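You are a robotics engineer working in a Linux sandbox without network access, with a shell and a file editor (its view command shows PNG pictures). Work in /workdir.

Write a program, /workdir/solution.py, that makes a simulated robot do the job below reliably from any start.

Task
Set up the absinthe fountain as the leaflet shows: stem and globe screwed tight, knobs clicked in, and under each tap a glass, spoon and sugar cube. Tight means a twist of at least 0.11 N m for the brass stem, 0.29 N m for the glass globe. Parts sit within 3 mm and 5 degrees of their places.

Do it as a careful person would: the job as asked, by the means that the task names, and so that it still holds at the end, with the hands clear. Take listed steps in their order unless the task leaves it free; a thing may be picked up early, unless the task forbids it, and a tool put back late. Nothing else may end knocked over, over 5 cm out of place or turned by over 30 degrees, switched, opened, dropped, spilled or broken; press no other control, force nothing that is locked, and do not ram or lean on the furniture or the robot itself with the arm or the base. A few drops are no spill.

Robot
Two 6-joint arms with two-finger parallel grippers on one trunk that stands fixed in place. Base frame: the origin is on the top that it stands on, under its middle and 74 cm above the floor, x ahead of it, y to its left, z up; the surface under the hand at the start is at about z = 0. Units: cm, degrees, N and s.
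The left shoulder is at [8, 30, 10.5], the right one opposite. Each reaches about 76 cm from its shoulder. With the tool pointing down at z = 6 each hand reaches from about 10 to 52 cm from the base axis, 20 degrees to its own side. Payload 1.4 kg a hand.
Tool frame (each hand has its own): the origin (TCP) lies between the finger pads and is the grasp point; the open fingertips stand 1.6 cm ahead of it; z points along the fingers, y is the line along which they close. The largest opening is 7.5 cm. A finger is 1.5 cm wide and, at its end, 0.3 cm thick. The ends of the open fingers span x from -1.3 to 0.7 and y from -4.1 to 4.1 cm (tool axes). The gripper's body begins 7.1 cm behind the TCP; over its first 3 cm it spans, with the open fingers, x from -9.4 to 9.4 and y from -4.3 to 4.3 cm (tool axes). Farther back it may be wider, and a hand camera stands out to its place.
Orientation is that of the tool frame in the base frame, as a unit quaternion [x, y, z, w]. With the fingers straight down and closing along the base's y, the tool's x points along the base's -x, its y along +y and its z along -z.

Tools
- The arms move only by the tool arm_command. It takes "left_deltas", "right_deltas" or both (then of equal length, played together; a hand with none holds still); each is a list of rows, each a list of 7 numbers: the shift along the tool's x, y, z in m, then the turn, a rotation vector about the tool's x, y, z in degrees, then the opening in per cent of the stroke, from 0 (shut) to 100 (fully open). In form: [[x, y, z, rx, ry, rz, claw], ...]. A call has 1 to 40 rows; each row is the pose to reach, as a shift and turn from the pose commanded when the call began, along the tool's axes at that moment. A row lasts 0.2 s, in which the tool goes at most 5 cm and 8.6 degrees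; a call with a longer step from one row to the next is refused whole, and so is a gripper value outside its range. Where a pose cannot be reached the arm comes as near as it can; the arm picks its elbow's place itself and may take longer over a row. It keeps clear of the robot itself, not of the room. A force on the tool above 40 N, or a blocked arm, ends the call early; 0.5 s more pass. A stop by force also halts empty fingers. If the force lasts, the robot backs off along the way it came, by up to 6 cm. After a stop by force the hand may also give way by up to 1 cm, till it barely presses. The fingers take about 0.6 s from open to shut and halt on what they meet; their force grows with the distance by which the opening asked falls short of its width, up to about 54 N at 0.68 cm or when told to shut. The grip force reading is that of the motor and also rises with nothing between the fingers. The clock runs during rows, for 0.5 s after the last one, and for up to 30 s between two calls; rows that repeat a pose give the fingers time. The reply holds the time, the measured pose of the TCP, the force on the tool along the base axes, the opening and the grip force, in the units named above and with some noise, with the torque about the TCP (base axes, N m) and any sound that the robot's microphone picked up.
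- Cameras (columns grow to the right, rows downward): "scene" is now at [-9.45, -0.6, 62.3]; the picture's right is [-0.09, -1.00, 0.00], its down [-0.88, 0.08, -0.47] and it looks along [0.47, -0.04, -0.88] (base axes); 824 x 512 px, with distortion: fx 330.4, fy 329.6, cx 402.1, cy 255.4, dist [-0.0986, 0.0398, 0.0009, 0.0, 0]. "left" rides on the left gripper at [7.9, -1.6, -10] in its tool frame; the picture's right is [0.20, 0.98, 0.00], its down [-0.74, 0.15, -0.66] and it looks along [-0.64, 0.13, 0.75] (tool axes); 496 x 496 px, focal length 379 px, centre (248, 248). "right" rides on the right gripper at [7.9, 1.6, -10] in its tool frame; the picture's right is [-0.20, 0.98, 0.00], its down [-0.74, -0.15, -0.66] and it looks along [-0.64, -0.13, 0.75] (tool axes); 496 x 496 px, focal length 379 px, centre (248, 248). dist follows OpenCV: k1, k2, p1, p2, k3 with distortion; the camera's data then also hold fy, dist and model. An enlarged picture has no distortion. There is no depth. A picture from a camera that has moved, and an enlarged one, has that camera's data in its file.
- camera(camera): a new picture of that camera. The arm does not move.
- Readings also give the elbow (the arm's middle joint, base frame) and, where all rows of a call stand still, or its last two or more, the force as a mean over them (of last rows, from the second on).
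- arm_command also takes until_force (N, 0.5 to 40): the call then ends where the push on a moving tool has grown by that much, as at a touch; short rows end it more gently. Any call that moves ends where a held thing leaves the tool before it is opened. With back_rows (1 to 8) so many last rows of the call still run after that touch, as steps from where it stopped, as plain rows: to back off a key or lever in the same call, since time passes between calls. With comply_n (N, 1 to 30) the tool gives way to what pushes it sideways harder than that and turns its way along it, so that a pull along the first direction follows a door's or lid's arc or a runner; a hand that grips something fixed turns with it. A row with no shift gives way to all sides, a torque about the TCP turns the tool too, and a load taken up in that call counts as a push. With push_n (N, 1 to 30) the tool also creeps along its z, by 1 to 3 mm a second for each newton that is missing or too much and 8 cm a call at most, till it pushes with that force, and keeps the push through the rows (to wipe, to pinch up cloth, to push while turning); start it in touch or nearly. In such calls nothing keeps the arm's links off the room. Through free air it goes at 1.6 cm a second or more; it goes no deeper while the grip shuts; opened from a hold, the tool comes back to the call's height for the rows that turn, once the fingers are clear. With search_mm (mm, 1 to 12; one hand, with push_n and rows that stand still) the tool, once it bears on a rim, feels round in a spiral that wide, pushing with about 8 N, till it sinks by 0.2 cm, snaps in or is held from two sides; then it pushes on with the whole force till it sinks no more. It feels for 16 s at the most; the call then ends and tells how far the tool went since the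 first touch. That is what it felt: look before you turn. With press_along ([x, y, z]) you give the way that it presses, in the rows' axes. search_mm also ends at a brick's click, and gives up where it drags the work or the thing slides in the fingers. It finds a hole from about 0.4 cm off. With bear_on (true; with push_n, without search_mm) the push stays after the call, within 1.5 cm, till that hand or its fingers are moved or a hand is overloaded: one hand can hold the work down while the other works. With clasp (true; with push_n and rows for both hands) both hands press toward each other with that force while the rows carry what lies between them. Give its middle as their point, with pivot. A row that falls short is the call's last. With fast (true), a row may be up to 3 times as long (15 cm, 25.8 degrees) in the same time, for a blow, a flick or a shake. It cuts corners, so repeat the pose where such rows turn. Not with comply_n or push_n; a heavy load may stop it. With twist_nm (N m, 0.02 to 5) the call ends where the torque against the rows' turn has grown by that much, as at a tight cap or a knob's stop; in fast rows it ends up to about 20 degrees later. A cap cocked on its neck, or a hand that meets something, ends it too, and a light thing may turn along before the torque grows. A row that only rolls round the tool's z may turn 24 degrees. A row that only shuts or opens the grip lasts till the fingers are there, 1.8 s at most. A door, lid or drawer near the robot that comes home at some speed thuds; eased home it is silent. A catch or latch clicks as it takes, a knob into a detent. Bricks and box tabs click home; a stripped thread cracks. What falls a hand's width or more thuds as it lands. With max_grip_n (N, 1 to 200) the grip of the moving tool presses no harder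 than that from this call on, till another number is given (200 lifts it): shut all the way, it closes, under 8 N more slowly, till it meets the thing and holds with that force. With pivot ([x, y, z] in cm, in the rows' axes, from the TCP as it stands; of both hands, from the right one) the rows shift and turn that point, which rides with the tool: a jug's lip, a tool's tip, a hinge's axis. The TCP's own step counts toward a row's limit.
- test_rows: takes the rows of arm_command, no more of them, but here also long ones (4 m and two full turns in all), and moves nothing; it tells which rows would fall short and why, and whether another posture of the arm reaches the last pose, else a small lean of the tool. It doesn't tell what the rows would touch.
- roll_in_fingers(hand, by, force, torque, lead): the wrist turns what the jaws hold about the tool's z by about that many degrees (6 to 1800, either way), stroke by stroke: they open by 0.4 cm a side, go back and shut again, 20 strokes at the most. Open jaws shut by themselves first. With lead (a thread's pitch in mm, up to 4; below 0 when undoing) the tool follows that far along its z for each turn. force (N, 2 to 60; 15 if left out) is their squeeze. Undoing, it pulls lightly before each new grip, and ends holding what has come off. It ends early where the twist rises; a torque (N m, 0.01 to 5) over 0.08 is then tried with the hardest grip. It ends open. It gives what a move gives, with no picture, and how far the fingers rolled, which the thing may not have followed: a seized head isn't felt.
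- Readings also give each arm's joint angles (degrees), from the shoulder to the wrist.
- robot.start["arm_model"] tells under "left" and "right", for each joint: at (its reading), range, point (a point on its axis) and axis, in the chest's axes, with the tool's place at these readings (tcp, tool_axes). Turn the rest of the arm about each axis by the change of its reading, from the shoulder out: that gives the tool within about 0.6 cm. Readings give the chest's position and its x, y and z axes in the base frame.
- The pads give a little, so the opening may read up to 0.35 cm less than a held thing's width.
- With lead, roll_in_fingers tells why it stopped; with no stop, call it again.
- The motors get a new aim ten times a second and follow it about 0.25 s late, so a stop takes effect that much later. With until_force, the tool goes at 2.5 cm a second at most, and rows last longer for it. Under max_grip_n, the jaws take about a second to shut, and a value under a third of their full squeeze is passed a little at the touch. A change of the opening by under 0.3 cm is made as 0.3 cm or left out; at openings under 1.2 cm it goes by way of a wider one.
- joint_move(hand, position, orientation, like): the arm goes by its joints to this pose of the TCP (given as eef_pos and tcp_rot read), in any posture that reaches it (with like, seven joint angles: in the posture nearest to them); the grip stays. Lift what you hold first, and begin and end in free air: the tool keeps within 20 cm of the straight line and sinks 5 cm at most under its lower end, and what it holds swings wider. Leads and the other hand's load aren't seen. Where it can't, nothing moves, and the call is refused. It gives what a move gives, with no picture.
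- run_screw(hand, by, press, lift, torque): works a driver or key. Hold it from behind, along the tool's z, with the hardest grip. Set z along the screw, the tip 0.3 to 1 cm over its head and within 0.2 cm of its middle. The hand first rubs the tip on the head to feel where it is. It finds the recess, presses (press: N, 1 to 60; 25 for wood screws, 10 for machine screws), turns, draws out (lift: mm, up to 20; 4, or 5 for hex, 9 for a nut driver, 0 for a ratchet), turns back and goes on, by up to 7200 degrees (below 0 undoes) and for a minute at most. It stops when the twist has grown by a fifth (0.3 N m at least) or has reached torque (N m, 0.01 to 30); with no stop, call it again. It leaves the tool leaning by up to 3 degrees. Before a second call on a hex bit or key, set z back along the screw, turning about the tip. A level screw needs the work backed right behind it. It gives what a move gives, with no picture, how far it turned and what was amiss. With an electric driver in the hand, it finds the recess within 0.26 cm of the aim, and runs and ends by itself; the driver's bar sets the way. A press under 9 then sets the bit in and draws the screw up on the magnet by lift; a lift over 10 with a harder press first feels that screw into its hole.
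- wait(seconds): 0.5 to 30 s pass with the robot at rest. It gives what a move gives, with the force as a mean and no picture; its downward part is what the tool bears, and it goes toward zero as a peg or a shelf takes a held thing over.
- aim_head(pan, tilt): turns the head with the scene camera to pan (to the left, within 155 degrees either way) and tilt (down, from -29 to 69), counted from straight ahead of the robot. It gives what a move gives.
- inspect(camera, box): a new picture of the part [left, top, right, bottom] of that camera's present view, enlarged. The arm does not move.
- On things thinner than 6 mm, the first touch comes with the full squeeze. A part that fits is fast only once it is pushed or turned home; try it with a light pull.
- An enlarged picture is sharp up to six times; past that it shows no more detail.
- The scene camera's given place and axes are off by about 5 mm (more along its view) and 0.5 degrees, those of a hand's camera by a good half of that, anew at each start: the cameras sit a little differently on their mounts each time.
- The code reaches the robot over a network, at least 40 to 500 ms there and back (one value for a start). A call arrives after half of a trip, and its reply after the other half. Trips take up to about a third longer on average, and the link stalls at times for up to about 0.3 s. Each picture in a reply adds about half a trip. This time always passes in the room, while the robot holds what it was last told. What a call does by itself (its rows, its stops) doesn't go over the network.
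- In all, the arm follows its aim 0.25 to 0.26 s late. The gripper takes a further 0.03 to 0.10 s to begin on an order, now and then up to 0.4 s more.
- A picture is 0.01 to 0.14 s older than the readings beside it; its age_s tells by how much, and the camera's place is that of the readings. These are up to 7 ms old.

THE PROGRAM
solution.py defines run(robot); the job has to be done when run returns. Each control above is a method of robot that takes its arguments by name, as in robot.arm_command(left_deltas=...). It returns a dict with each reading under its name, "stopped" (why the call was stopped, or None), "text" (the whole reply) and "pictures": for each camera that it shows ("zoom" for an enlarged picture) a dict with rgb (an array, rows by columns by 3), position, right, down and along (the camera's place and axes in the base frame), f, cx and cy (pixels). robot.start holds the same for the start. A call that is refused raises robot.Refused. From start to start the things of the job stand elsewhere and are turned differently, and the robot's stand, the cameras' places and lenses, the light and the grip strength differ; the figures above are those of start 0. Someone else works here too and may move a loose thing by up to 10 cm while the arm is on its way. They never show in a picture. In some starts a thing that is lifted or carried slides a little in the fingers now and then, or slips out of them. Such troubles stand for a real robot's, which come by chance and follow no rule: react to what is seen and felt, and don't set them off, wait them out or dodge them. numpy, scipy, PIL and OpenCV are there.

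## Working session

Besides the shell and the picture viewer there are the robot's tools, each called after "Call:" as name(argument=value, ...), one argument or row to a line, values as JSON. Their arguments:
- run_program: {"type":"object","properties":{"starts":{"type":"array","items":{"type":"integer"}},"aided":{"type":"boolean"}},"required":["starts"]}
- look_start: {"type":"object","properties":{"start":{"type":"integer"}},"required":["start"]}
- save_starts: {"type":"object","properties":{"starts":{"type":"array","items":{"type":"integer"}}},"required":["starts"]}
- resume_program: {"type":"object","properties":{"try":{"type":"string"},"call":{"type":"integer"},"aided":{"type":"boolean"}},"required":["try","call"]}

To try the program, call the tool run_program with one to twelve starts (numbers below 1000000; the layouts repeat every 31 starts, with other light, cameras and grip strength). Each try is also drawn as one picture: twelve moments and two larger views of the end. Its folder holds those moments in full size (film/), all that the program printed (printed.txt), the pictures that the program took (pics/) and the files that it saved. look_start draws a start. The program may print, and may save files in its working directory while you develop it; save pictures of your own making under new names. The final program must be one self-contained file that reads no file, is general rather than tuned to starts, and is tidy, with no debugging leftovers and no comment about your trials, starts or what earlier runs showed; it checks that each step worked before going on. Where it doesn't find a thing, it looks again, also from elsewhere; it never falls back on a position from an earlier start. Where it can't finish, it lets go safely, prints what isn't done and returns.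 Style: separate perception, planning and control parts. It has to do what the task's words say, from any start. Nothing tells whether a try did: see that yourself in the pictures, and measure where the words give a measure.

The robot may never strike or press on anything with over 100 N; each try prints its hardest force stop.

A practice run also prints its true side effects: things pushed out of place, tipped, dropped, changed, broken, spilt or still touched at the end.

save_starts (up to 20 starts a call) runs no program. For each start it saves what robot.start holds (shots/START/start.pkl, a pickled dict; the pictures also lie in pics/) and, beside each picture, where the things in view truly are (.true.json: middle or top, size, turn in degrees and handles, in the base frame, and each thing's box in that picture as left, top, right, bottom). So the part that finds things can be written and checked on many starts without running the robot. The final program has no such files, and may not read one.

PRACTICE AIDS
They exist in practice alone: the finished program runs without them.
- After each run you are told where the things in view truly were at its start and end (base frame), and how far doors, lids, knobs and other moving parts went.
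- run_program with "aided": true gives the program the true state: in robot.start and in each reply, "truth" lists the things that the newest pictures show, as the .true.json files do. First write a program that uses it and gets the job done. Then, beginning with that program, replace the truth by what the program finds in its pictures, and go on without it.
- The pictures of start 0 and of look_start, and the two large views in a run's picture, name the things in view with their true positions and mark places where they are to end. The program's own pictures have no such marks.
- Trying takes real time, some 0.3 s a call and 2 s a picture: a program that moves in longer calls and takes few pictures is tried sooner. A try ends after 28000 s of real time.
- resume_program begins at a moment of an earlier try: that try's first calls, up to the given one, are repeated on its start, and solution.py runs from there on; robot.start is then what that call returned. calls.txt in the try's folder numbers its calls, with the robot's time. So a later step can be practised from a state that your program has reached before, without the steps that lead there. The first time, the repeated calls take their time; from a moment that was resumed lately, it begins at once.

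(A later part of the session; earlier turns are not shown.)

```bash
cd /workdir; cat src/47_grasps.py src/48_places.py
```

```text
# ------------------------------------------------------------------------------------------------
# Planning: grasps and stops
# ------------------------------------------------------------------------------------------------

LENS = (7.9, 0, -10)   # about where a hand's camera is, in the tool frame
LIFT = 2.0   # a thing is lifted and lowered by this much straight up


class Grip:
    """A family of grasps on one kind of thing: tool poses in the thing's frame.

    A spot is a point of the thing and how far ahead of the grasp point it lies. Tilts count from
    fingers that point down the thing's axis. Each row of `poses` is one grasp, repeated for all the
    thing's like turns. The open hand comes and goes by `back`. A grip that is not `firm` only
    serves to move a thing about on the table.
    """

    def __init__(self, kind, width, force, spots, tilts, best_tilt, ways=(np.eye(4),), spare=0.9, back=3.5,
                 firm=True):
        self.width, self.force, self.opening = width, force, min(OPENING, width + 2 * spare)
        self.back, self.firm = back, firm
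        shut, opened = finger_balls(width), np.vstack([finger_balls(self.opening), hand_balls(1)])
        poses, costs = [], []
        for (rank, (spot, depth)), tilt, way in itertools.product(enumerate(spots), tilts, ways):
            pose = shift(*spot) @ way @ rot_y(180 - tilt) @ shift(0, 0, -depth)
            gaps = [(SHAPES[kind].distance(apply(pose, b[:, :3])) - b[:, 3]).min() for b in (shut, opened)]
            if (gaps[0] > -0.1 or not firm) and gaps[1] > 0.2:
                hidden = hidden_by([Thing("fingers", Frame(pose), fingers_shape(width))], SHAPES[kind].skin,
                                   apply(pose, LENS)).mean()
                poses.append(TURNS[kind] @ pose)
                costs.append(min(abs(tilt - best_tilt) / 30, 1.5) + 0.5 * rank + 3 * hidden + 4 * (not firm))
        self.poses, self.costs = np.array(poses), np.array(costs)


def on_axis(*spots):
    return [((0, 0, height), depth) for height, depth in spots]


SIDEWAYS = (54, 62, 70, 78, 86, 98, 112, 126, -72, -84, -96, -110, -124)
GRIPS = {
    "stem": [Grip("stem", 2.44, 50, on_axis((6.8, 0.55), (8.8, 0.55)), SIDEWAYS, 64, back=4.5)],
    "glass": [Grip("glass", 5.8, 18, on_axis((9.0, 0)), (-15, 0, 12, 24, 36, 48, 60, 74, 88, -88), 20, back=4.5)],
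    "spoon": [Grip("spoon", 1.0, 25, [((0, -6.9, 0.1), 0.8)], (-36, -24, -12, 0, 12, 24, 33, 42), 10,
                   rot_z([90, 270]), 0.8, 2.5)],
    "cube": [Grip("cube", 1.6, 10, on_axis((1.05, 1.1), (1.15, 1.25)), (-15, 0, 12, 24, 34, 44, 52, 60, 68), 5,
                  spare=0.55, back=2.5)],
    "crossarm": [Grip("crossarm", 3.3, 40, on_axis((1.9, 0.3), (2.5, 1.1)), (10, 24, 34, 43, 50), 35,
                      rot_z(range(0, 180, 15)))],
    "knob": [Grip("knob", 1.76, 50, on_axis((2.7, 1.05), (2.7, 1.28)), SIDEWAYS, 62, spare=0.7, back=3),
             Grip("knob", 1.9, 20, on_axis((2.7, 1.28)), (75, 100, 128), 90, rot_x([-30, 30, 150, 210]), 1.0, 3, False),
             Grip("knob", 3.6, 20, on_axis((1.8, 1.28)), (75, 100, 128), 90, rot_x([-90, 90]), 0.7, 3, False)],
    "globe": [Grip("globe", 5.4, 40, on_axis((10.5, 0.5)), (15, 40, 50, 60, 70, 80, 90, -90), 62, back=4.5)],
    "lid": [Grip("lid", 1.56, 35, on_axis((3.15, 0.95), (3.3, 1.2)), (0, 20, 40, 48, 52, 56), 50, back=2.5)],
}
TWISTS = {
    "stem": Grip("stem", 2.44, 50, on_axis((6.8, 0.3), (8.8, 0.3)), (36, 44, 52, 60, 70, 80), 55, back=4),
    "globe": Grip("globe", 5.4, 40, on_axis((10.5, 0.3)), (40, 48, 56, 64, 72, 80), 60, back=4),
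}
HOVER = 0.5
PUSH = Grip("knob", 0, 30, on_axis((KNOB_HEIGHT + HOVER, 1.6)), range(-28, 44, 4), 0, spare=0, back=2.5)


def pose_costs(space, grip, tools, lift, caution=0):
    """What it costs to take or leave a thing with the tool at these poses; infinite where it can't.

    A caution of 1 widens the margins, and one of -1 narrows them.
    """
    shape, tools, least_room = tools.shape[:-2], tools.reshape(-1, 4, 4), 2.5 + 2 * caution
    stages = [(0, 0, grip.opening, 0.08), (0, lift, grip.width, 0.5), (grip.back, 0, grip.opening, 0.5),
              (grip.back / 2, 0, grip.opening, 0.2), (0, lift / 2, grip.width, 0.2)]
    balls = np.vstack([finger_balls(grip.opening)[:8], hand_balls(space.arm.side)[[0, 3, -1]]])
    alive = np.flatnonzero((tools[:, 2, :3] @ balls[:, :3].T + tools[:, 2, 3:] > balls[:, 3] - 0.1).all(1))
    costs = np.zeros(len(tools))
    for check in (False, True):
        for back, up, width, needed in stages if check else stages[:3]:
            q = space.arm.solve(shift(0, 0, up) @ tools[alive] @ shift(0, 0, -back))
            room = np.minimum(joint_room(q), 81 - np.abs(q[:, 4]))
            alive, q, room = alive[room > least_room], q[room > least_room], room[room > least_room]
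            if check and len(alive):
                gaps = space.clearance(q, width)
                spare = np.maximum(gaps - needed - caution * (0.1 + 0.4 * needed), 0)
                costs[alive] += 2 / room + (q[:, 4] / 170) ** 2 + 0.25 * np.maximum(2 - gaps, 0) + 0.2 / (spare + 0.25)
                alive = alive[spare > 0]
    result = np.full(len(tools), np.inf)
    result[alive] = costs[alive]
    return result.reshape(shape)


class Goal:
    """Where a thing is to go: equally good poses, on the base if one is given, each with a cost.

    The thing comes straight down from `lift` above.
    """

    def __init__(self, poses, base=None, lift=LIFT, costs=0):
        self.local, self.base, self.lift = np.reshape(poses, (-1, 4, 4)), base, lift
        self.costs = np.broadcast_to(costs, len(self.local))

    @property
    def poses(self):
        return self.local if self.base is None else self.base.pose @ self.local

    @property
    def pose(self):
        return self.poses[0]

    def only(self, index):
        return Goal(self.local[index], self.base, self.lift)


Hold = collections.namedtuple("Hold", "arm grip grasp")
Route = collections.namedtuple("Route", "cost hold first_stop")


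def cheapest_chain(first, last, holding, links, detour):
    """The cheapest run of holds that changes at up to three stops: its cost, first hold and stops."""
    reached, trail, best = first, [], (np.inf, None, [])
    for _ in range(3):
        arrivals = reached + links
        departures = (arrivals.min(1) + detour)[:, None] + links + holding
        trail.append((arrivals.argmin(1), departures.argmin(0)))
        reached = departures.min(0)
        if (reached + last).min() < best[0]:
            hold, halts = (reached + last).argmin(), []
            for came_with, halted_at in reversed(trail):
                halts.insert(0, halted_at[hold])
                hold = came_with[halts[0]]
            best = (reached + last).min(), hold, halts
    return best


class Planner:
    """Finds how a thing gets to its goal: with which arm and grasp, and by which stops on the table."""

    def __init__(self, arms, things, eye):
        self.arms, self.things, self.eye = arms, things, eye
        self.table, self.fences, self.caution = np.zeros((0, 2)), [UNSEEN], 0

    def mark_out(self):
        """Takes the table to lie between the things, and keeps the arms from going far beyond them."""
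        spots = np.vstack([thing.corners()[:, :2] for thing in self.things if thing.kind in PARTS | FLOORS])
        sides = ConvexHull(spots).equations
        grid = np.array(list(itertools.product(np.arange(14, 52, 4.0), np.arange(*REACH[:, 1], 4.0))))
        self.table = grid[(grid @ sides[:, :2].T + sides[:, 2]).max(1) < 1]
        right, left = min(spots[:, 1].min() - 30, -62), max(spots[:, 1].max() + 30, 62)
        self.fences = [fence((REACH[1, 0], 200), (-200, 200)), fence((-200, -28), (-200, 200)),
                       fence((-200, 200), (-200, right)), fence((-200, 200), (left, 200))]

    def imagine(self, gone=(), added=(), caution=None):
        """A planner for the table as it will be without some things and with others."""
        planner = copy.copy(self)
        planner.things = [thing for thing in self.things if thing not in gone] + list(added)
        planner.caution = self.caution if caution is None else caution
        return planner

    def space(self, arm, without=None, other_parked=True):
        """The arm's free space. What rides on a thing is left out with it."""
        other = self.arms[arm is self.arms[0]]
        things = [thing for thing in self.things if not (without and thing.frame.rides_on(without.frame))]
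        return Space(arm, things + self.fences + (other.parked_body() if other_parked else other.body()))

    def viewpoints(self, arm, point, thing=None):
        """Postures in which a hand's camera looks down at a point, on a thing or not, the handiest first."""
        random, count = np.random.default_rng(0), 4000
        tools = (rot_z(random.uniform(-180, 180, count)) @ rot_y(random.uniform(100, 185, count))
                 @ rot_z(random.normal(0, 12, count)))
        sight = tools[:, :3, :3] @ arm.mount[:3, :3] @ unit([0, -0.33, 1])
        reach = random.uniform(24, 55, count)
        eyes = point - reach[:, None] * sight
        tools[:, :3, 3] = eyes - tools[:, :3, :3] @ arm.mount[:3, 3]
        q = arm.solve(tools)
        good = (self.space(arm).clearance(q, OPENING) > 3.4) & (joint_room(q) > 6) & (sight[:, 2] < -0.3)
        if thing:
            good[good] = ~hidden_by([other for other in self.things if other is not thing], eyes[good], point)
        return q[good][np.argsort(reach[good] + 20 * sight[good, 2])[:60]]

    def goal_costs(self, space, grip, goal, grasps, in_hand=False):
        """The cost of each grasp (rows) at each of a goal's poses (columns)."""
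        tools = goal.poses @ grasps[:, None]
        costs = pose_costs(space, grip, tools, goal.lift, -1 if in_hand else self.caution) + goal.costs
        good = np.isfinite(costs)
        if good.any() and goal.base:
            costs[good] += 1.5 * space.shades(space.arm.solve(tools[good]), goal.pose[:3, 3], self.eye)
        return costs if grip.firm or not goal.base else costs + np.inf

    def stops(self, thing, goal):
        """Poses in which a thing could be set down on the way, the handiest first, and their costs.

        A held thing can also go back to where it was taken from.
        """
        others = [other for other in self.things if other is not thing]
        if thing.kind == "spoon":
            poses = [glass.pose @ rot_z(yaw) @ shift(0, 0, GLASS_HEIGHT) for glass in others
                     if glass.kind == "glass" and lean(glass.pose) < 5 for yaw in range(0, 360, 20)]
            others, margin = [other for other in others if other.kind != "glass"], 0.8
        else:
            attitudes = RESTS[thing.kind][:1]
            attitudes += [rest for rest in RESTS[thing.kind][1:] if abs(lean(rest) - lean(thing.pose)) < 20]
            turned = [rot_z(yaw) @ attitude for attitude in attitudes
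                      for yaw in range(0, 360 // len(TURNS[thing.kind]) if lean(attitude) < 1 else 360, 30)]
            poses = shift(*self.table.T, 0)[:, None] @ np.array(turned)
            others, margin = others + [POLE] + [arm.pedestal for arm in self.arms], 2.5
        poses = np.reshape(poses, (-1, 4, 4))
        outline = thing.shape.skin[::len(thing.shape.skin) // 30 + 1]
        poses = poses[distances(others, apply(poses, outline), np.zeros(len(outline)), -FAR) > margin]
        costs = 5 + 0.02 * (norm(poses[:, :3, 3] - thing.position) + norm(poses[:, :3, 3] - goal.pose[:3, 3]))
        order = np.argsort(costs + np.random.default_rng(0).exponential(1.5, len(costs)))
        sources = np.reshape([arm.source for arm in self.arms if arm.held is thing], (-1, 4, 4))
        return np.vstack([sources, poses[order]]), np.append([6] * len(sources), costs[order])

    def route(self, thing, goal, by_stops=True):
        """The best way to the goal from the table or from the hand that holds the thing, or None."""
        spaces = {arm: self.space(arm, thing) for arm in self.arms}
        held = next((Hold(arm, arm.grip, inverse(thing.frame.pose)) for arm in self.arms if arm.held is thing), None)
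        families = [(arm, grip, grip.poses[:, 0], False) for arm in self.arms for grip in GRIPS[thing.kind]]
        holding = np.concatenate([grip.costs for _, grip, *_ in families])
        holds, first = [], []
        for arm, grip, *_ in families:
            costs = pose_costs(spaces[arm], grip, thing.pose @ grip.poses, LIFT, self.caution) + (np.inf if held else 0)
            holds += [Hold(arm, grip, row[turn]) for row, turn in zip(grip.poses, costs.argmin(1))]
            first += list(costs.min(1) + grip.costs)
        if held:
            families.append((held.arm, held.grip, held.grasp[None], True))
            holds, first, holding = holds + [held], first + [0], np.append(holding, np.inf)

        def leaving(where):
            return np.concatenate([self.goal_costs(spaces[arm], grip, where, grasps, in_hand)
                                   for arm, grip, grasps, in_hand in families])

        first, last = np.array(first), leaving(goal).min(1)
        if np.isfinite(first + last).any():
            return Route((first + last).min(), holds[(first + last).argmin()], goal)
        if not by_stops or np.isinf(first).all() or np.isinf(last).all():
            return None
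        (stops, detours), turns = self.stops(thing, goal), TURNS[thing.kind]
        links, cost = np.zeros((0, len(holds))), np.inf
        while len(links) < min(len(stops), 600):
            costs = leaving(Goal(stops[len(links):len(links) + 40, None] @ turns))
            links = np.vstack([links, costs.reshape(len(holds), -1, len(turns)).min(2).T])
            cost, hold, halts = cheapest_chain(first, last, holding, links, detours[:len(links)])
            if np.isfinite(cost) and len(links) >= 120 * len(halts) - 40:
                break
        return Route(cost, holds[hold], Goal(stops[halts[0]] @ turns)) if np.isfinite(cost) else None

    def hold(self, thing, grip):
        """The handiest hold on a thing that is to stay about where it is, and its cost."""
        best = np.inf, None
        for arm in self.arms:
            costs = pose_costs(self.space(arm, thing), grip, thing.pose @ grip.poses, 0.7) + grip.costs[:, None]
            if costs.min() < best[0]:
                best = costs.min(), Hold(arm, grip, grip.poses.reshape(-1, 4, 4)[costs.argmin()])
        return best

    def staging(self, thing, goal, present):
        """Poses on the table, free now as well, from which a thing will get to its goal in one go."""
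        both = self.imagine(added=[other for other in present.things if other not in self.things])
        others = self.imagine([thing])
        handy = (pose for pose in both.stops(thing, goal)[0][:300]
                 if others.route(Thing(thing.kind, Frame(pose)), goal, False))
        return np.array(list(itertools.islice(handy, 20)))

    def stroke(self, thing):
        """The best hold to turn an upright part clockwise, or None, and by how many degrees at a time."""
        grip, best = TWISTS[thing.kind], (np.inf, None, 0)
        for arm in self.arms:
            costs = pose_costs(self.space(arm, thing), grip, thing.pose @ grip.poses, 0.4)
            worst = np.maximum.accumulate([np.roll(costs, steps, 1) for steps in range(11)])[3:]
            total = worst + grip.costs[:, None] + 30 / np.arange(3, 11)[:, None, None]
            steps, row, turn = np.unravel_index(total.argmin(), total.shape)
            if total.min() < best[0]:
                best = total.min(), Hold(arm, grip, grip.poses[row, turn]), 10 * (steps + 3)
        return best[1:]

    def push(self, knob):
        """The hold in which pushing a knob strains the wrist least, or None. Fingertips on top serve best."""
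        best = np.inf, None
        for arm, grip in itertools.product(self.arms, (PUSH, GRIPS["knob"][0])):
            grasps = grip.poses.reshape(-1, 4, 4)
            costs = pose_costs(self.space(arm, None if grip is PUSH else knob), grip, knob.pose @ grasps, 0.5)
            q = arm.solve(knob.pose @ grasps)
            costs += np.abs(arm.pressing(q, knob.position, 10) - q).max(1) + 5 * (grip is not PUSH)
            if costs.min() < best[0]:
                best = costs.min(), Hold(arm, grip, grasps[costs.argmin()])
        return best[1]


# ------------------------------------------------------------------------------------------------
# Planning: the leaflet's places, and which part goes to which
# ------------------------------------------------------------------------------------------------

RIM = SLAB_TOP + GLASS_HEIGHT
HUB_SEAT = BOSS_TOP + STEM_COLLAR
GLOBE_SEAT = HUB_SEAT + HUB_HEIGHT

SCREWED = {"stem": 0.3, "globe": 0.5}   # twists to be read at the wrist in N m, with room for its friction

# How a part in its place may be off: along and about its own axes.
ON_PIN, ON_LEVEL = (0.02, 0.02, 0.25, 0.15, 0.15, 0.01), (0.25, 0.25, 0.02, 0.2, 0.2, 4)
FREEDOM = {"stem": ON_PIN, "glass": ON_LEVEL, "spoon": ON_LEVEL, "cube": ON_LEVEL, "knob": ON_PIN, "globe": ON_PIN,
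           "crossarm": (0.02, 0.02, 0.2, 0.3, 0.3, 3), "lid": (0.15, 0.15, 0.15, 3, 3, 0.01)}


class Place:
    """A part's pose in the base's frame, the place that it rests on, and the thing that is in it.

    The part is lowered from `lift` above its goal, which lies `proud` above the pose.
    """

    def __init__(self, kind, x, z, lift, under=None, proud=0.0):
        self.kind, self.pose, self.lift, self.under, self.proud = kind, shift(x, 0, z), lift, under, proud
        self.thing, self.done = None, False

    def carrier(self, base):
        """The thing that the part is measured from, and its pose in that thing's frame."""
        if self.kind in ("knob", "lid") and self.under.thing:
            return self.under.thing, inverse(self.under.pose) @ self.pose
        return base, self.pose

    def goal(self, base):
        """The lid may come in aslant, since a hand hardly reaches down from so high."""
        carrier, pose = self.carrier(base)
        leans = np.array([0, 6, 12] if self.kind == "lid" else [0])[:, None]
        raised = pose @ shift(0, 0, self.proud + SHAPES[self.kind].bounds[1, 0] * np.sin(np.radians(leans)))
        turns = TURNS[self.kind]
        return Goal(raised @ turns @ rot_y(-leans), carrier, self.lift, np.repeat(0.4 * leans, len(turns)))

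    def seat(self, thing, base, height=0.0):
        """Says that a thing is in this place, or so much above it."""
        carrier, pose = self.carrier(base)
        self.thing, thing.frame.parent = thing, carrier.frame
        thing.frame.reset(shift(0, 0, height) @ pose, FREEDOM[self.kind])

    def error(self, base):
        """How far the part is from its place, in cm and degrees."""
        carrier, pose = self.carrier(base)
        return misfit(self.kind, self.thing.pose, carrier.pose @ pose)

    def is_right(self, base, places):
        """Stricter while a part is easy to get at. The crossarm is swung straight once its knobs are in."""
        distance, angle = self.error(base)
        later = [place for place in places[places.index(self):] if place.thing and place.kind != self.kind]
        borne = sum(place.done for place in places if place.under is self)
        limit = (4.5, 4.5, 1.2, 2.0)[borne] if self.kind == "crossarm" else 3.5
        return distance < (0.25 if later or self.kind in SCREWED else 0.18) and angle < limit


def leaflet_places():
    """The places in the order of the leaflet's steps."""
    stem = Place("stem", 0, BOSS_TOP, 2.3, proud=0.35)
    glasses = [Place("glass", x, SLAB_TOP, 2) for x in (-RING_X, RING_X)]
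    spoons = [Place("spoon", glass.pose[0, 3], RIM, 1.5, glass) for glass in glasses]
    cubes = [Place("cube", spoon.pose[0, 3], RIM + SPOON_THICKNESS, 1.5, spoon) for spoon in spoons]
    crossarm = Place("crossarm", 0, HUB_SEAT, 5.3, stem)
    knobs = [Place("knob", x, HUB_SEAT + SOCKET_TOP - KNOB_PIN, 2.6, crossarm) for x in (-SOCKET_X, SOCKET_X)]
    globe = Place("globe", 0, GLOBE_SEAT, 2, crossarm, proud=0.3)
    lid = Place("lid", 0, GLOBE_SEAT + GLOBE_HEIGHT - LID_PLUG, 2, globe)
    return [stem, *glasses, *spoons, *cubes, crossarm, *knobs, globe, lid]


Rehearsal = collections.namedtuple("Rehearsal", "cost thing place stuck after")


def rehearse(planner, base, things, places):
    """Tries in the mind each order in which like things may go to their places, and returns the best.

    It tells which thing goes first and where, which get stuck, and how the table is afterward.
    """
    for by_stops in (False, True):
        options = []
        for ordered, filled in itertools.product(*map(itertools.permutations, (things, places))):
            cost, stuck, ahead = 0, [], planner
            for thing, place in zip(ordered, filled):
                route = ahead.route(thing, place.goal(base), by_stops)
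                cost += route.cost if route else 60
                stuck += [] if route else [(thing, place, ahead)]
                ahead = ahead.imagine([thing], [Thing(thing.kind, Frame(base.pose @ place.pose))])
            options.append(Rehearsal(cost, ordered[0], filled[0], stuck, ahead))
        best = min(options, key=lambda option: option.cost)
        if not best.stuck:
            break
    return best


def foresee(planner, base, things, places):
    """Rehearses the rest of the job with wide margins: what it costs, and which things get stuck."""
    planner, cost, stuck = planner.imagine(caution=1), 0, []
    for kind, group in itertools.groupby(places, lambda place: place.kind):
        like = [thing for thing in things if thing.kind == kind]
        if like:
            step = rehearse(planner, base, like, list(group))
            planner, cost, stuck = step.after, cost + step.cost, stuck + step.stuck
    return cost, stuck


def hemmed_in(planner, base, things, places):
    """The things that the half-built fountain will put out of reach, each with better spots for it.

    The spoons' handles may point to either side; while none is laid, the better side is taken.
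    """
    spoons = [place for place in places if place.kind == "spoon"]
    options = []
    for _ in range(2 if len(spoons) == 2 else 1):
        for place in spoons if len(spoons) == 2 else ():
            place.pose = place.pose @ rot_z(180)
        options.append((*foresee(planner, base, things, places), [place.pose for place in spoons]))
    _, stuck, poses = min(options, key=lambda option: option[0])
    for place, pose in zip(spoons, poses):
        place.pose = pose
    for thing, place, ahead in stuck:
        spots = ahead.staging(thing, place.goal(base), planner) if thing.kind != "spoon" else []
        if len(spots):
            yield thing, Goal(spots[:, None] @ TURNS[thing.kind])
```

```bash
cd /workdir; cat src/30_vision.py src/35_search.py
```

```text
# ------------------------------------------------------------------------------------------------
# Perception: fitting outlines to pictures
# ------------------------------------------------------------------------------------------------

def scatter(spread, at=np.eye(4)):
    """Covariance of a pose from spreads (cm, then degrees) along and about the axes of `at`."""
    spread = np.repeat(spread, 3) if len(spread) == 2 else np.array(spread, float)
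    R = at[:3, :3]
    carry = np.block([[R, np.cross(at[:3, 3], R.T).T], [0 * R, R]])
    carry = carry * np.maximum(spread * np.repeat([1, np.pi / 180], 3), 1e-5)
    return carry @ carry.T


class Frame:
    """A pose relative to a parent frame. With a spread (cm and degrees) a fit may change it."""

    def __init__(self, pose=np.eye(4), spread=None, parent=None):
        self.parent = parent
        self.reset(pose, spread)

    def reset(self, pose=None, spread=None):
        self.pose = self.expected = self.pose if pose is None else pose
        self.posterior = self.covariance = scatter(spread) if np.ndim(spread) == 1 else spread

    @property
    def world(self):
        return self.pose if self.parent is None else self.parent.world @ self.pose

    def rides_on(self, frame):
        return self is frame or (self.parent is not None and self.parent.rides_on(frame))

    def chain(self):
        """The frames that a fit may change, from this one up."""
        above = self.parent.chain() if self.parent else []
        return above if self.covariance is None else [self] + above


class Thing:
    """A shape at a frame."""

    def __init__(self, kind, frame, shape=None):
        self.kind, self.frame, self.shape = kind, frame, shape or SHAPES[kind]

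    @property
    def pose(self):
        return self.frame.world

    @property
    def position(self):
        return self.frame.world[:3, 3]

    @property
    def middle(self):
        return apply(self.pose, self.shape.bounds.mean(0))

    def corners(self):
        return apply(self.pose, self.shape.corners)


def stand(thing, pose, slide, turn, parent=None):
    """Says that a thing rests at about this pose: it may be off sideways and about the vertical."""
    thing.frame.parent = parent
    thing.frame.reset(pose if parent is None else inverse(parent.world) @ pose)
    level = inverse(pose) @ shift(*thing.middle)
    thing.frame.reset(spread=scatter((slide, slide, 0.02, 0.15, 0.15, turn), level))


def camera_pose(picture):
    axes = np.column_stack([picture["right"], picture["down"], picture["along"]])
    u, _, v = np.linalg.svd(axes)
    return pose_of(u @ v, picture["position"])


class View:
    """A picture without distortion, taken from a camera frame."""

    def __init__(self, picture, frame, blockers=()):
        self.frame, self.blockers = frame, list(blockers)
        self.rgb = np.ascontiguousarray(picture["rgb"])
        self.f, self.centre = float(picture["f"]), np.array([picture["cx"], picture["cy"]], float)
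        self.size = np.array(self.rgb.shape[1::-1])
        self._blurred, self._slopes = {}, {}

    def blurred(self, sigma):
        if sigma not in self._blurred:
            self._blurred[sigma] = cv2.GaussianBlur(self.rgb.astype(np.float32), (0, 0), sigma)
        return self._blurred[sigma]

    def detach(self):
        """Leaves the view where it is when its camera moves on."""
        self.frame = Frame(self.frame.world, (0.08, 0.15))
        self.blockers = [Thing(thing.kind, Frame(thing.pose), thing.shape) for thing in self.blockers]
        return self

    def project(self, points):
        """Pixels and depths of points."""
        local = apply(inverse(self.frame.world), points)
        depth = local[..., 2]
        return self.f * local[..., :2] / np.maximum(depth, 1e-3)[..., None] + self.centre, depth

    def pixel_rates(self, points):
        """How the pixels of points change as the points move: one 2x3 matrix a point."""
        pixels, depth = self.project(points)
        axes = self.frame.world[:3, :3].T
        rates = self.f * axes[:2] - (pixels - self.centre)[:, :, None] * axes[2]
        return rates / np.maximum(depth, 1e-3)[:, None, None]

    def inside(self, pixels, margin=0):
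        return ((pixels > margin) & (pixels < self.size - margin)).all(-1)

    def on_level(self, pixels, height):
        """Where the rays through pixels meet a level plane."""
        T = self.frame.world
        flat = (np.asarray(pixels, float) - self.centre) / self.f
        rays = np.concatenate([flat, np.ones(flat.shape[:-1] + (1,))], -1) @ T[:3, :3].T
        return T[:3, 3] + rays * (height - T[2, 3]) / np.minimum(rays[..., 2:], -1e-3)

    def sample(self, image, pixels):
        spots = (pixels - 0.5).astype(np.float32)
        return cv2.remap(image, spots[..., 0], spots[..., 1], cv2.INTER_LINEAR,
                         borderMode=cv2.BORDER_REPLICATE)

    def slopes(self, tint, sigma):
        """Gradient of a tint across the picture, squashed to lengths under one."""
        if (tint, sigma) not in self._slopes:
            weights = TINT_TABLE[tint] if tint else np.full(3, 0.33)
            level = np.log(self.blurred(1.0) + 20) @ weights.astype(np.float32)
            slope = np.dstack([cv2.Sobel(level, cv2.CV_32F, *d, scale=1 / 8) for d in ((1, 0), (0, 1))])
            length = np.sqrt((slope * slope).sum(2, keepdims=True))
            slope *= length / (length * length + 0.022 ** 2)
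            slope = cv2.GaussianBlur(slope, (0, 0), sigma) * (0.6 + 0.45 * sigma)
            self._slopes[tint, sigma] = slope / np.maximum(1, norm(slope))[..., None]
        return self._slopes[tint, sigma]

    def edge_strength(self, pixels, normals, tints, sigma):
        """How well the picture shows edges with these outward normals at these pixels."""
        strength = np.zeros(pixels.shape[:-1], np.float32)
        for tint in np.unique(tints):
            chosen = tints == tint
            slope = self.sample(self.slopes(tint, sigma), pixels[:, chosen])
            across = -(slope * normals[..., chosen, :]).sum(-1)
            lengthwise = np.abs(slope[..., 0] * normals[..., chosen, 1]
                                - slope[..., 1] * normals[..., chosen, 0])
            strength[:, chosen] = np.maximum((across if tint else 0.5 * np.abs(across))
                                             - 0.7 * lengthwise, 0)
        return strength * self.inside(pixels)


def hidden_by(things, points, eye, through_glass=False):
    hidden = np.zeros(len(points), bool)
    for thing in things:
        back = inverse(thing.pose)
        local, local_eye = apply(back, points), apply(back, eye)
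        for solid in thing.shape.solids:
            if not (through_glass and solid.clear):
                hidden |= solid.hides(local, local_eye)
    return hidden


class Trace:
    """The visible outline of one thing in one view, and the picture's edges near it."""

    def __init__(self, view, thing, others, limit=260):
        self.view, self.thing = view, thing
        T, eye = thing.pose, view.frame.world[:3, 3]
        rows = thing.shape.outline(apply(inverse(T), eye))
        pixels, depth = view.project(apply(T, rows[:, :3]))
        whole = max(len(rows), 1)
        rows = rows[view.inside(pixels, 3) & (depth > 2)]
        in_view, probed = len(rows), np.clip(len(rows), 1, 2 * limit)
        rows = rows[np.linspace(0, in_view - 1, min(in_view, probed)).astype(int)]
        rows = rows[~hidden_by([thing], apply(T, rows[:, :3]), eye, True)]
        bare = max(len(rows), 1)
        blockers = [t for t in others if t is not thing] + view.blockers
        rows = rows[~hidden_by(blockers, apply(T, rows[:, :3]), eye)]
        self.visible = in_view / whole * len(rows) / bare
        length = in_view * thing.shape.spacing * len(rows) / probed
        self.usable = len(rows) >= 12 and length > 4.5   # a shorter scrap would fit any edge
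        rows = rows[np.linspace(0, len(rows) - 1, min(len(rows), limit)).astype(int)]
        self.local, self.rim = rows[:, :3], rows[:, 10] > 0
        self.tints = np.where(self.rim, rows[:, 9], 0).astype(int)
        rates = view.pixel_rates(self.points())
        tangent = unit(np.einsum("nij,nj->ni", rates, rows[:, 3:6] @ T[:3, :3].T))
        outward = np.einsum("nij,nj->ni", rates, rows[:, 6:9] @ T[:3, :3].T)
        self.normals = tangent[:, ::-1] * [1, -1]
        self.normals *= np.where((self.normals * outward).sum(1) < 0, -1, 1)[:, None]
        self.scale = view.f / max(norm(self.points().mean(0) - eye), 1) if len(rows) else 1
        self.noise = math.hypot(0.55, 0.018 * self.scale)
        self.support = 0.0

    def __len__(self):
        return len(self.local)

    def points(self):
        return apply(self.thing.pose, self.local)

    def find_edges(self, reach):
        """Notes the four best edges along each normal, within so many pixels."""
        step = max(1.0, reach / 24)
        offsets = np.arange(-math.ceil(reach / step) - 3, math.ceil(reach / step) + 4) * step
        self.anchors = self.view.project(self.points())[0]
        line = self.anchors[:, None] + offsets[:, None] * self.normals[:, None]
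        image = self.view.blurred(0.7 if step < 1.5 else 1.5)
        side = (self.normals[:, ::-1] * [1, -1])[:, None] * step
        colours = sum(self.view.sample(image, line + k * side) for k in (-2.5, -1, 1, 2.5)) / 4
        change = (colours[:, :-2] - colours[:, 2:]) / (cv2.blur(colours, (9, 1))[:, 1:-1] + 20)
        light = change.mean(2, keepdims=True)
        strength = np.sqrt((0.55 * light[..., 0]) ** 2 + ((change - light) ** 2).sum(2))
        tinted = (change * TINT_TABLE[self.tints][:, None]).sum(2)
        strength = strength + 0.8 * np.maximum(tinted, 0)
        a, b, c = strength[:, :-2], strength[:, 1:-1], strength[:, 2:]
        fitting = np.clip(0.45 + 1.6 * tinted[:, 1:-1] / (b + 1e-6), 0.15, 1)
        quality = ((b > a) & (b >= c)) * b * b / (b * b + 0.06 ** 2) * fitting
        quality *= self.view.inside(line[:, 2:-2], 1) * np.sqrt(b / (b.max(1, keepdims=True) + 1e-6))
        where = offsets[2:-2] + step * 0.5 * (a - c) / np.minimum(a - 2 * b + c, -1e-6)
        best = np.argsort(-quality, axis=1)[:, :4]
        self.offsets = np.take_along_axis(where, best, 1)
        self.quality = np.take_along_axis(quality, best, 1)

    def misses(self, width):
        """Distance from each outline point to its edge, and the trust in that edge."""
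        moved = ((self.view.project(self.points())[0] - self.anchors) * self.normals).sum(1)
        miss = self.offsets - moved[:, None]
        likely = self.quality * np.exp(-0.5 * (miss / width) ** 2)
        total = likely.sum(1)
        return (likely * miss).sum(1) / (total + 1e-9), total / (total + 0.12)


class Fit:
    """Moves the free frames of views and things until the outlines lie on the pictures' edges.

    The pairs of view and thing are taken in turn, each searched for only as far as the earlier
    ones leave it uncertain. A pair whose outline the picture does not bear out is left out.
    """

    def __init__(self, pairs, others=(), least_support=0.45):
        self.others = list({id(t): t for t in list(others) + [t for _, t in pairs]}.values())
        frames = [f for view, thing in pairs for f in view.frame.chain() + thing.frame.chain()]
        self.frames = list({id(f): f for f in frames}.values())
        self.prior = np.zeros((6 * len(self.frames),) * 2)
        for i, frame in enumerate(self.frames):
            self.prior[6 * i:6 * i + 6, 6 * i:6 * i + 6] = np.linalg.inv(frame.covariance)
        self.covariance = np.linalg.inv(self.prior)
        self.traces = []
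        self.random = np.random.default_rng(0)
        for view, thing in pairs:
            self._take_up(view, thing, least_support)
        self.traces = [Trace(t.view, t.thing, self.others) for t in self.traces]
        self.traces = [t for t in self.traces if t.usable]
        for trace in self.traces:
            trace.find_edges(4 * trace.noise + 2)
        self._settle(self.traces, (1.6, 1.3, 1.1, 1.1))
        for i, frame in enumerate(self.frames):
            frame.posterior = self.covariance[6 * i:6 * i + 6, 6 * i:6 * i + 6]

    def support(self, thing, view=None):
        """The best share of a thing's outline that a picture bore out."""
        return max([t.support for t in self.traces if t.thing is thing and view in (None, t.view)],
                   default=0.0)

    def _rates(self, trace):
        """How the outline's pixels change with each free frame."""
        points = trace.points()
        pixel = trace.view.pixel_rates(points)
        rates = np.zeros((len(points), 2, 6 * len(self.frames)))
        for sign, owner in ((1, trace.thing.frame), (-1, trace.view.frame)):
            for frame in owner.chain():
                T, i = frame.world, 6 * self.frames.index(frame)
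                rates[:, :, i:i + 3] += sign * pixel @ T[:3, :3]
                rates[:, :, i + 3:i + 6] += sign * np.cross((points - T[:3, 3])[:, None], pixel) @ T[:3, :3]
        return rates

    def _move(self, step):
        for i, frame in enumerate(self.frames):
            frame.pose = frame.pose @ from_twist(step[6 * i:6 * i + 6])

    def _search(self, trace):
        """Tries many poses within the present uncertainty and moves to the best one."""
        pick = np.linspace(0, len(trace) - 1, min(len(trace), 110)).astype(int)
        root = np.linalg.cholesky(self.covariance + 1e-12 * np.eye(len(self.covariance)))
        rates = self._rates(trace)[pick] @ root / math.sqrt(len(pick))
        _, sizes, ways = np.linalg.svd(rates.reshape(-1, len(root)), full_matrices=False)
        used = sizes > 0.8
        if not used.any() or sizes[0] < 1.5 * trace.noise:
            return
        sizes, ways = sizes[used], ways[used]
        moves = (rates @ ways.T * math.sqrt(len(pick))).reshape(-1, len(sizes)).T
        pixels = trace.view.project(trace.points()[pick])[0]
        best, width = np.zeros((1, len(sizes))), np.full(len(sizes), 1.25)
        sigmas = [s for s in (12, 6, 3, 1.5) if s < max(sizes[0] / 2, 2)]
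        for sigma in sigmas + sigmas[-1:]:
            count = 1500 if len(best) == 1 and sizes[0] > 6 else 600
            trials = best[np.arange(count) % len(best)]
            trials[len(best):] += width * self.random.normal(size=trials[len(best):].shape)
            spots = pixels + (trials @ moves).reshape(count, -1, 2)
            score = trace.view.edge_strength(spots, trace.normals[pick], trace.tints[pick], sigma)
            score = score.mean(1) - 0.006 * (trials * trials).sum(1)
            best, width = trials[np.argsort(-score)[:12]], np.minimum(0.8 * sigma / sizes, 0.6)
        self._move(root @ ways.T @ best[0])

    def _settle(self, traces, widths):
        """Least-squares steps with edges trusted within these multiples of their noise."""
        for width in widths:
            matrix = self.prior.copy()
            drift = [to_twist(inverse(f.expected) @ f.pose) for f in self.frames]
            pull = -self.prior @ np.concatenate(drift or [[]])
            for trace in traces:
                miss, trust = trace.misses(trace.noise * (width if trace is traces[-1] else min(width, 2)))
                trace.support = float(trust[trace.rim].mean()) if trace.rim.any() else 0.0
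                rates = (self._rates(trace) * trace.normals[:, :, None]).sum(1)
                weight = trust * min(1, 40 / len(trace)) / trace.noise ** 2
                matrix += rates.T @ (weight[:, None] * rates)
                pull += rates.T @ (weight * miss)
            self.covariance = np.linalg.inv(matrix)
            self._move(self.covariance @ pull)

    def _take_up(self, view, thing, least_support):
        before, covariance = [f.pose for f in self.frames], self.covariance
        trace = Trace(view, thing, self.others)
        if trace.usable:
            self._search(trace)
        for widths in ((5, 3.5, 2.5, 2), (2.5, 1.8, 1.4, 1.2, 1.2)):
            trace = Trace(view, thing, self.others)
            if not trace.usable:
                break
            trace.find_edges(2.5 * widths[0] * trace.noise)
            self._settle(self.traces + [trace], widths)
        if trace.usable and trace.support >= least_support:
            self.traces.append(trace)
        else:
            self.covariance = covariance
            for frame, pose in zip(self.frames, before):
                frame.pose = pose


def agreement(views, thing, others):
    """The share of a thing's visible outline that the views bear out, and how much of it is visible."""
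    borne = seen = 0.0
    for view in views:
        trace = Trace(view, thing, others)
        if trace.usable and trace.rim.any():
            trace.find_edges(4 * trace.noise + 2)
            borne += trace.visible * trace.misses(1.2 * trace.noise)[1][trace.rim].mean()
            seen += trace.visible
    return borne / max(seen, 1e-6), seen


def revise(views, thing, others, spread):
    """Tries whether a thing has strayed by about this spread, or by three times as much.

    Only a pose that the views bear out clearly better is taken. Returns the agreement with it.
    """
    frame = thing.frame
    start, kept = frame.pose, (frame.pose, frame.covariance)
    borne, seen = agreement(views, thing, others)
    for factor, good_enough, gain in ((1, 0.85, 0.06), (3, 0.55, 0.1)):
        if borne < good_enough:
            frame.reset(start)
            for scale in (factor, 0.5):
                frame.reset(spread=spread * scale ** 2)
                Fit([(view, thing) for view in views], others)
            better, shown = agreement(views, thing, others)
            if better > max(borne + gain, 0.48) and shown > 0.8 * seen:
                borne, seen, kept = better, shown, (frame.pose, frame.posterior)
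    frame.reset(*kept)
    return borne, seen


# ------------------------------------------------------------------------------------------------
# Perception: searching pictures for things
# ------------------------------------------------------------------------------------------------

def ramp(value, none, full):
    return np.clip((value - none) / (full - none), 0, 1)


def table_colour(view):
    """The table's colour in a view: the middle one of the brownish colours."""
    colours = np.log(view.blurred(0.7)[::4, ::4].reshape(-1, 3) + 8)
    red, yellow = -np.diff(colours).T
    brown = (red > 0.12) & (yellow > 0.1) & (yellow < 2 * red)
    return np.median(colours[brown] if brown.mean() > 0.03 else colours, 0)


def tint_maps(view, table):
    """How much each pixel looks like each tint, "none" being the bare table.

    Colours count from the table's, so that the light and the camera's cast drop out.
    """
    level = np.log(view.blurred(0.7) + 8) - table
    light, red, yellow = level.mean(2), level[..., 0] - level[..., 1], level[..., 1] - level[..., 2]
    grey = ramp(red, -0.08, -0.16) * ramp(yellow, -0.06, -0.15)
    greenish = ramp(red + 0.15 * light, -0.13, -0.22)
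    maps = {"none": ramp(np.abs(red), 0.16, 0.11) * ramp(np.abs(yellow), 0.18, 0.13) * ramp(light, -0.9, -0.6),
            "brass": ramp(yellow - 0.9 * red, 0.16, 0.28) * (1 - greenish),
            "green": greenish * ramp(yellow, -0.09, -0.02),
            "white": grey * ramp(light, -0.1, 0.3),
            "steel": grey * ramp(light, -0.3, 0),
            "clear": ramp(red, -0.06, -0.13) * ramp(yellow, 0, -0.08) * ramp(light, 0.7, 0.5),
            "dark": grey * ramp(light, 0.1, -0.15),
            "wood": ramp(yellow, 0.06, 0.13) * ramp(red, -0.03, 0.02) * ramp(yellow, 0.38, 0.28)}
    return np.array([maps[name] for name in TINTS])


def tint_at(maps, tints, pixels):
    columns, rows = np.moveaxis(pixels.astype(int), -1, 0)
    kept_rows, kept_columns = rows.clip(0, maps.shape[1] - 1), columns.clip(0, maps.shape[2] - 1)
    return maps[tints, kept_rows, kept_columns] * (kept_rows == rows) * (kept_columns == columns)


def grain(kind):
    """The step in which a thing's place is searched for."""
    return 0.8 if kind == "globe" else max(0.45, np.ptp(SHAPES[kind].bounds, axis=0).max() / 32)


@functools.cache
def silhouette(kind, toward_eye):
    """Points just inside and just outside a thing's silhouette as seen from afar, and the tints inside."""
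    sight = unit(toward_eye)
    rows = SHAPES[kind].outline(200 * sight)
    rows = rows[rows[:, 10] > 0]
    rows = rows[np.linspace(0, len(rows) - 1, 90).astype(int)]
    across = unit(np.cross(rows[:, 3:6], sight))
    across *= grain(kind) * np.sign((across * rows[:, 6:9]).sum(1, keepdims=True))
    inner, outer = rows[:, :3] - 0.7 * across, rows[:, :3] + 1.1 * across
    bare = ~hidden_by([Thing(kind, Frame())], outer - 50 * sight, 1e4 * sight)
    return np.array([inner[bare], outer[bare]]), rows[bare, 9].astype(int)


def contrasts(view, maps, kind, pose, shifts):
    """How well the colours show a thing's silhouette when it is shifted from a pose by each of the shifts."""
    eye = apply(inverse(pose), view.frame.world[:3, 3] - shifts.mean(0)) - SHAPES[kind].bounds.mean(0)
    probes, tints = silhouette(kind, tuple(np.round(7 * unit(eye))))
    scores, alive = np.zeros(len(shifts)), np.arange(len(shifts))
    for every in (6, 1):
        pixels = view.project(apply(pose, probes[:, ::every]) + shifts[alive, None, None])[0]
        inner, outer = np.moveaxis(tint_at(maps, tints[::every], pixels), 1, 0)
        scores[alive] = (inner * (1 - 0.9 * outer)).mean(1)
        alive = np.flatnonzero(scores > 0.2)
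    return scores


def floor_under(spots, things):
    """The height on which a part would lie at each spot."""
    heights = np.zeros(len(spots))
    for thing in things:
        if thing.kind in FLOORS:
            local = apply(inverse(thing.pose), spots)[:, :2]
            heights[(np.abs(local) < thing.shape.bounds[1, :2]).all(1)] = FLOORS[thing.kind]
    return heights


def sightings(view, maps, kind, attitudes, area, known, count=6):
    """The likeliest poses at which a view may show a thing. The area is given by two corners."""
    shape, step, eye, found = SHAPES[kind], grain(kind), view.frame.world[:3, 3], []
    spots = np.stack(np.meshgrid(*[np.arange(*limits, step) for limits in np.transpose(area)], 0), -1).reshape(-1, 3)
    spots[:, 2] = floor_under(spots, known) if kind in PARTS and kind != "spoon" else 0
    main_tint = np.bincount(silhouette(kind, (3, 3, 6))[1]).argmax()
    blur = max(0.6, 0.3 * np.median(np.ptp(shape.bounds, axis=0))) * view.f / norm(eye - spots.mean(0))
    nearby = cv2.GaussianBlur(maps[main_tint], (0, 0), blur)[None]
    for attitude in attitudes:
        middles = spots + apply(attitude, shape.bounds.mean(0))
        chosen = np.flatnonzero(tint_at(nearby, 0, view.project(middles)[0]) > 0.1)
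        chosen = chosen[~hidden_by(view.blockers, middles[chosen], eye)]
        for thing in known:
            chosen = chosen[thing.shape.distance(apply(inverse(thing.pose), middles[chosen])) > -0.1]
        period = 360 // len(TURNS[kind]) if abs(attitude[2, 2]) > 0.99 else 360
        turn = min(70 * step / norm(apply(attitude, shape.corners)[:, :2]).max(), 20)
        poses = rot_z(np.arange(0, period, turn)) @ attitude
        cells = np.unique(np.round(4 * unit(eye - middles[chosen])), axis=0, return_inverse=True)[1].ravel()
        for cell in np.unique(cells):
            shifts = spots[chosen[cells == cell]]
            scores = np.array([contrasts(view, maps, kind, pose, shifts) for pose in poses])
            for i, j in zip(*np.unravel_index(np.argsort(-scores, axis=None)[:150], scores.shape)):
                if scores[i, j] > 0.25:
                    found.append((scores[i, j], Thing(kind, Frame(shift(*shifts[j]) @ poses[i]))))
    kept, passed = [], []
    for _, thing in sorted(found, key=lambda item: -item[0]):
        if len(kept) < count and not any(alike(kind, thing.pose, pose, 6 * step, 50) for pose in passed):
            passed.append(thing.pose)
            kept += [] if intrudes(thing, known, 1 + step) else [thing]
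    return kept


def intrudes(thing, others, depth):
    """Whether a thing and another would stick into each other, by this depth or with a good part."""
    for other in others:
        apart = norm(other.middle - thing.middle)
        for a, b in ((thing, other), (other, thing)) if apart < 45 else ():
            gaps = b.shape.distance(apply(inverse(b.pose) @ a.pose, a.shape.skin))
            if gaps.min() < -depth or (gaps < -0.1 * depth).mean() > 0.3 or (a.kind == b.kind and apart < 1.4):
                return True
    return False


def misfit(kind, pose, goal):
    """Distance and angle between two poses of a thing, leaving out turns that change nothing."""
    middle = SHAPES[kind].bounds.mean(0)
    if len(TURNS[kind]) > 4:
        angle = lean(inverse(goal) @ pose)
    else:
        angle = min(gap(pose, goal @ turn)[1] for turn in TURNS[kind])
    return norm(apply(pose, middle) - apply(goal, middle)), angle


def alike(kind, pose, other, distance, angle):
    apart, turned = misfit(kind, pose, other)
    return apart < distance and turned < angle


def likeness(view, maps, thing, others):
    """How well a view shows a thing: by its colours, and by edges all round it with the right tint inside."""
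    trace, eye = Trace(view, thing, others), view.frame.world[:3, 3]
    if not trace.usable or trace.visible < 0.4:
        return 0.0
    trace.find_edges(4 * trace.noise + 2)
    points, step = trace.points(), 0.6 * grain(thing.kind)
    pixels, across = view.project(points)[0], max(1.5, step * trace.scale) * trace.normals
    beside = points + step * trace.normals @ view.frame.world[:3, :2].T
    bare = trace.rim & ~hidden_by([thing], beside + 30 * unit(beside - eye), eye)
    tinted = tint_at(maps, trace.tints, pixels - across) * (1 - 0.7 * tint_at(maps, trace.tints, pixels + 1.6 * across))
    scores = trace.misses(1.2 * trace.noise)[1] * (0.25 + 0.75 * tinted)
    sides = np.argsort(np.arctan2(*(pixels - pixels.mean(0))[bare].T))
    if len(sides) < 10:
        return 0.0
    worst = min(scores[bare][side].mean() for side in np.array_split(sides, 5))
    edges = scores[bare].mean() * (0.7 + 0.3 * min(1, 2.5 * worst)) * min(1, 0.5 + 0.7 * trace.visible)
    return (edges + contrasts(view, maps, thing.kind, thing.pose, np.zeros((1, 3)))[0]) / 2
```

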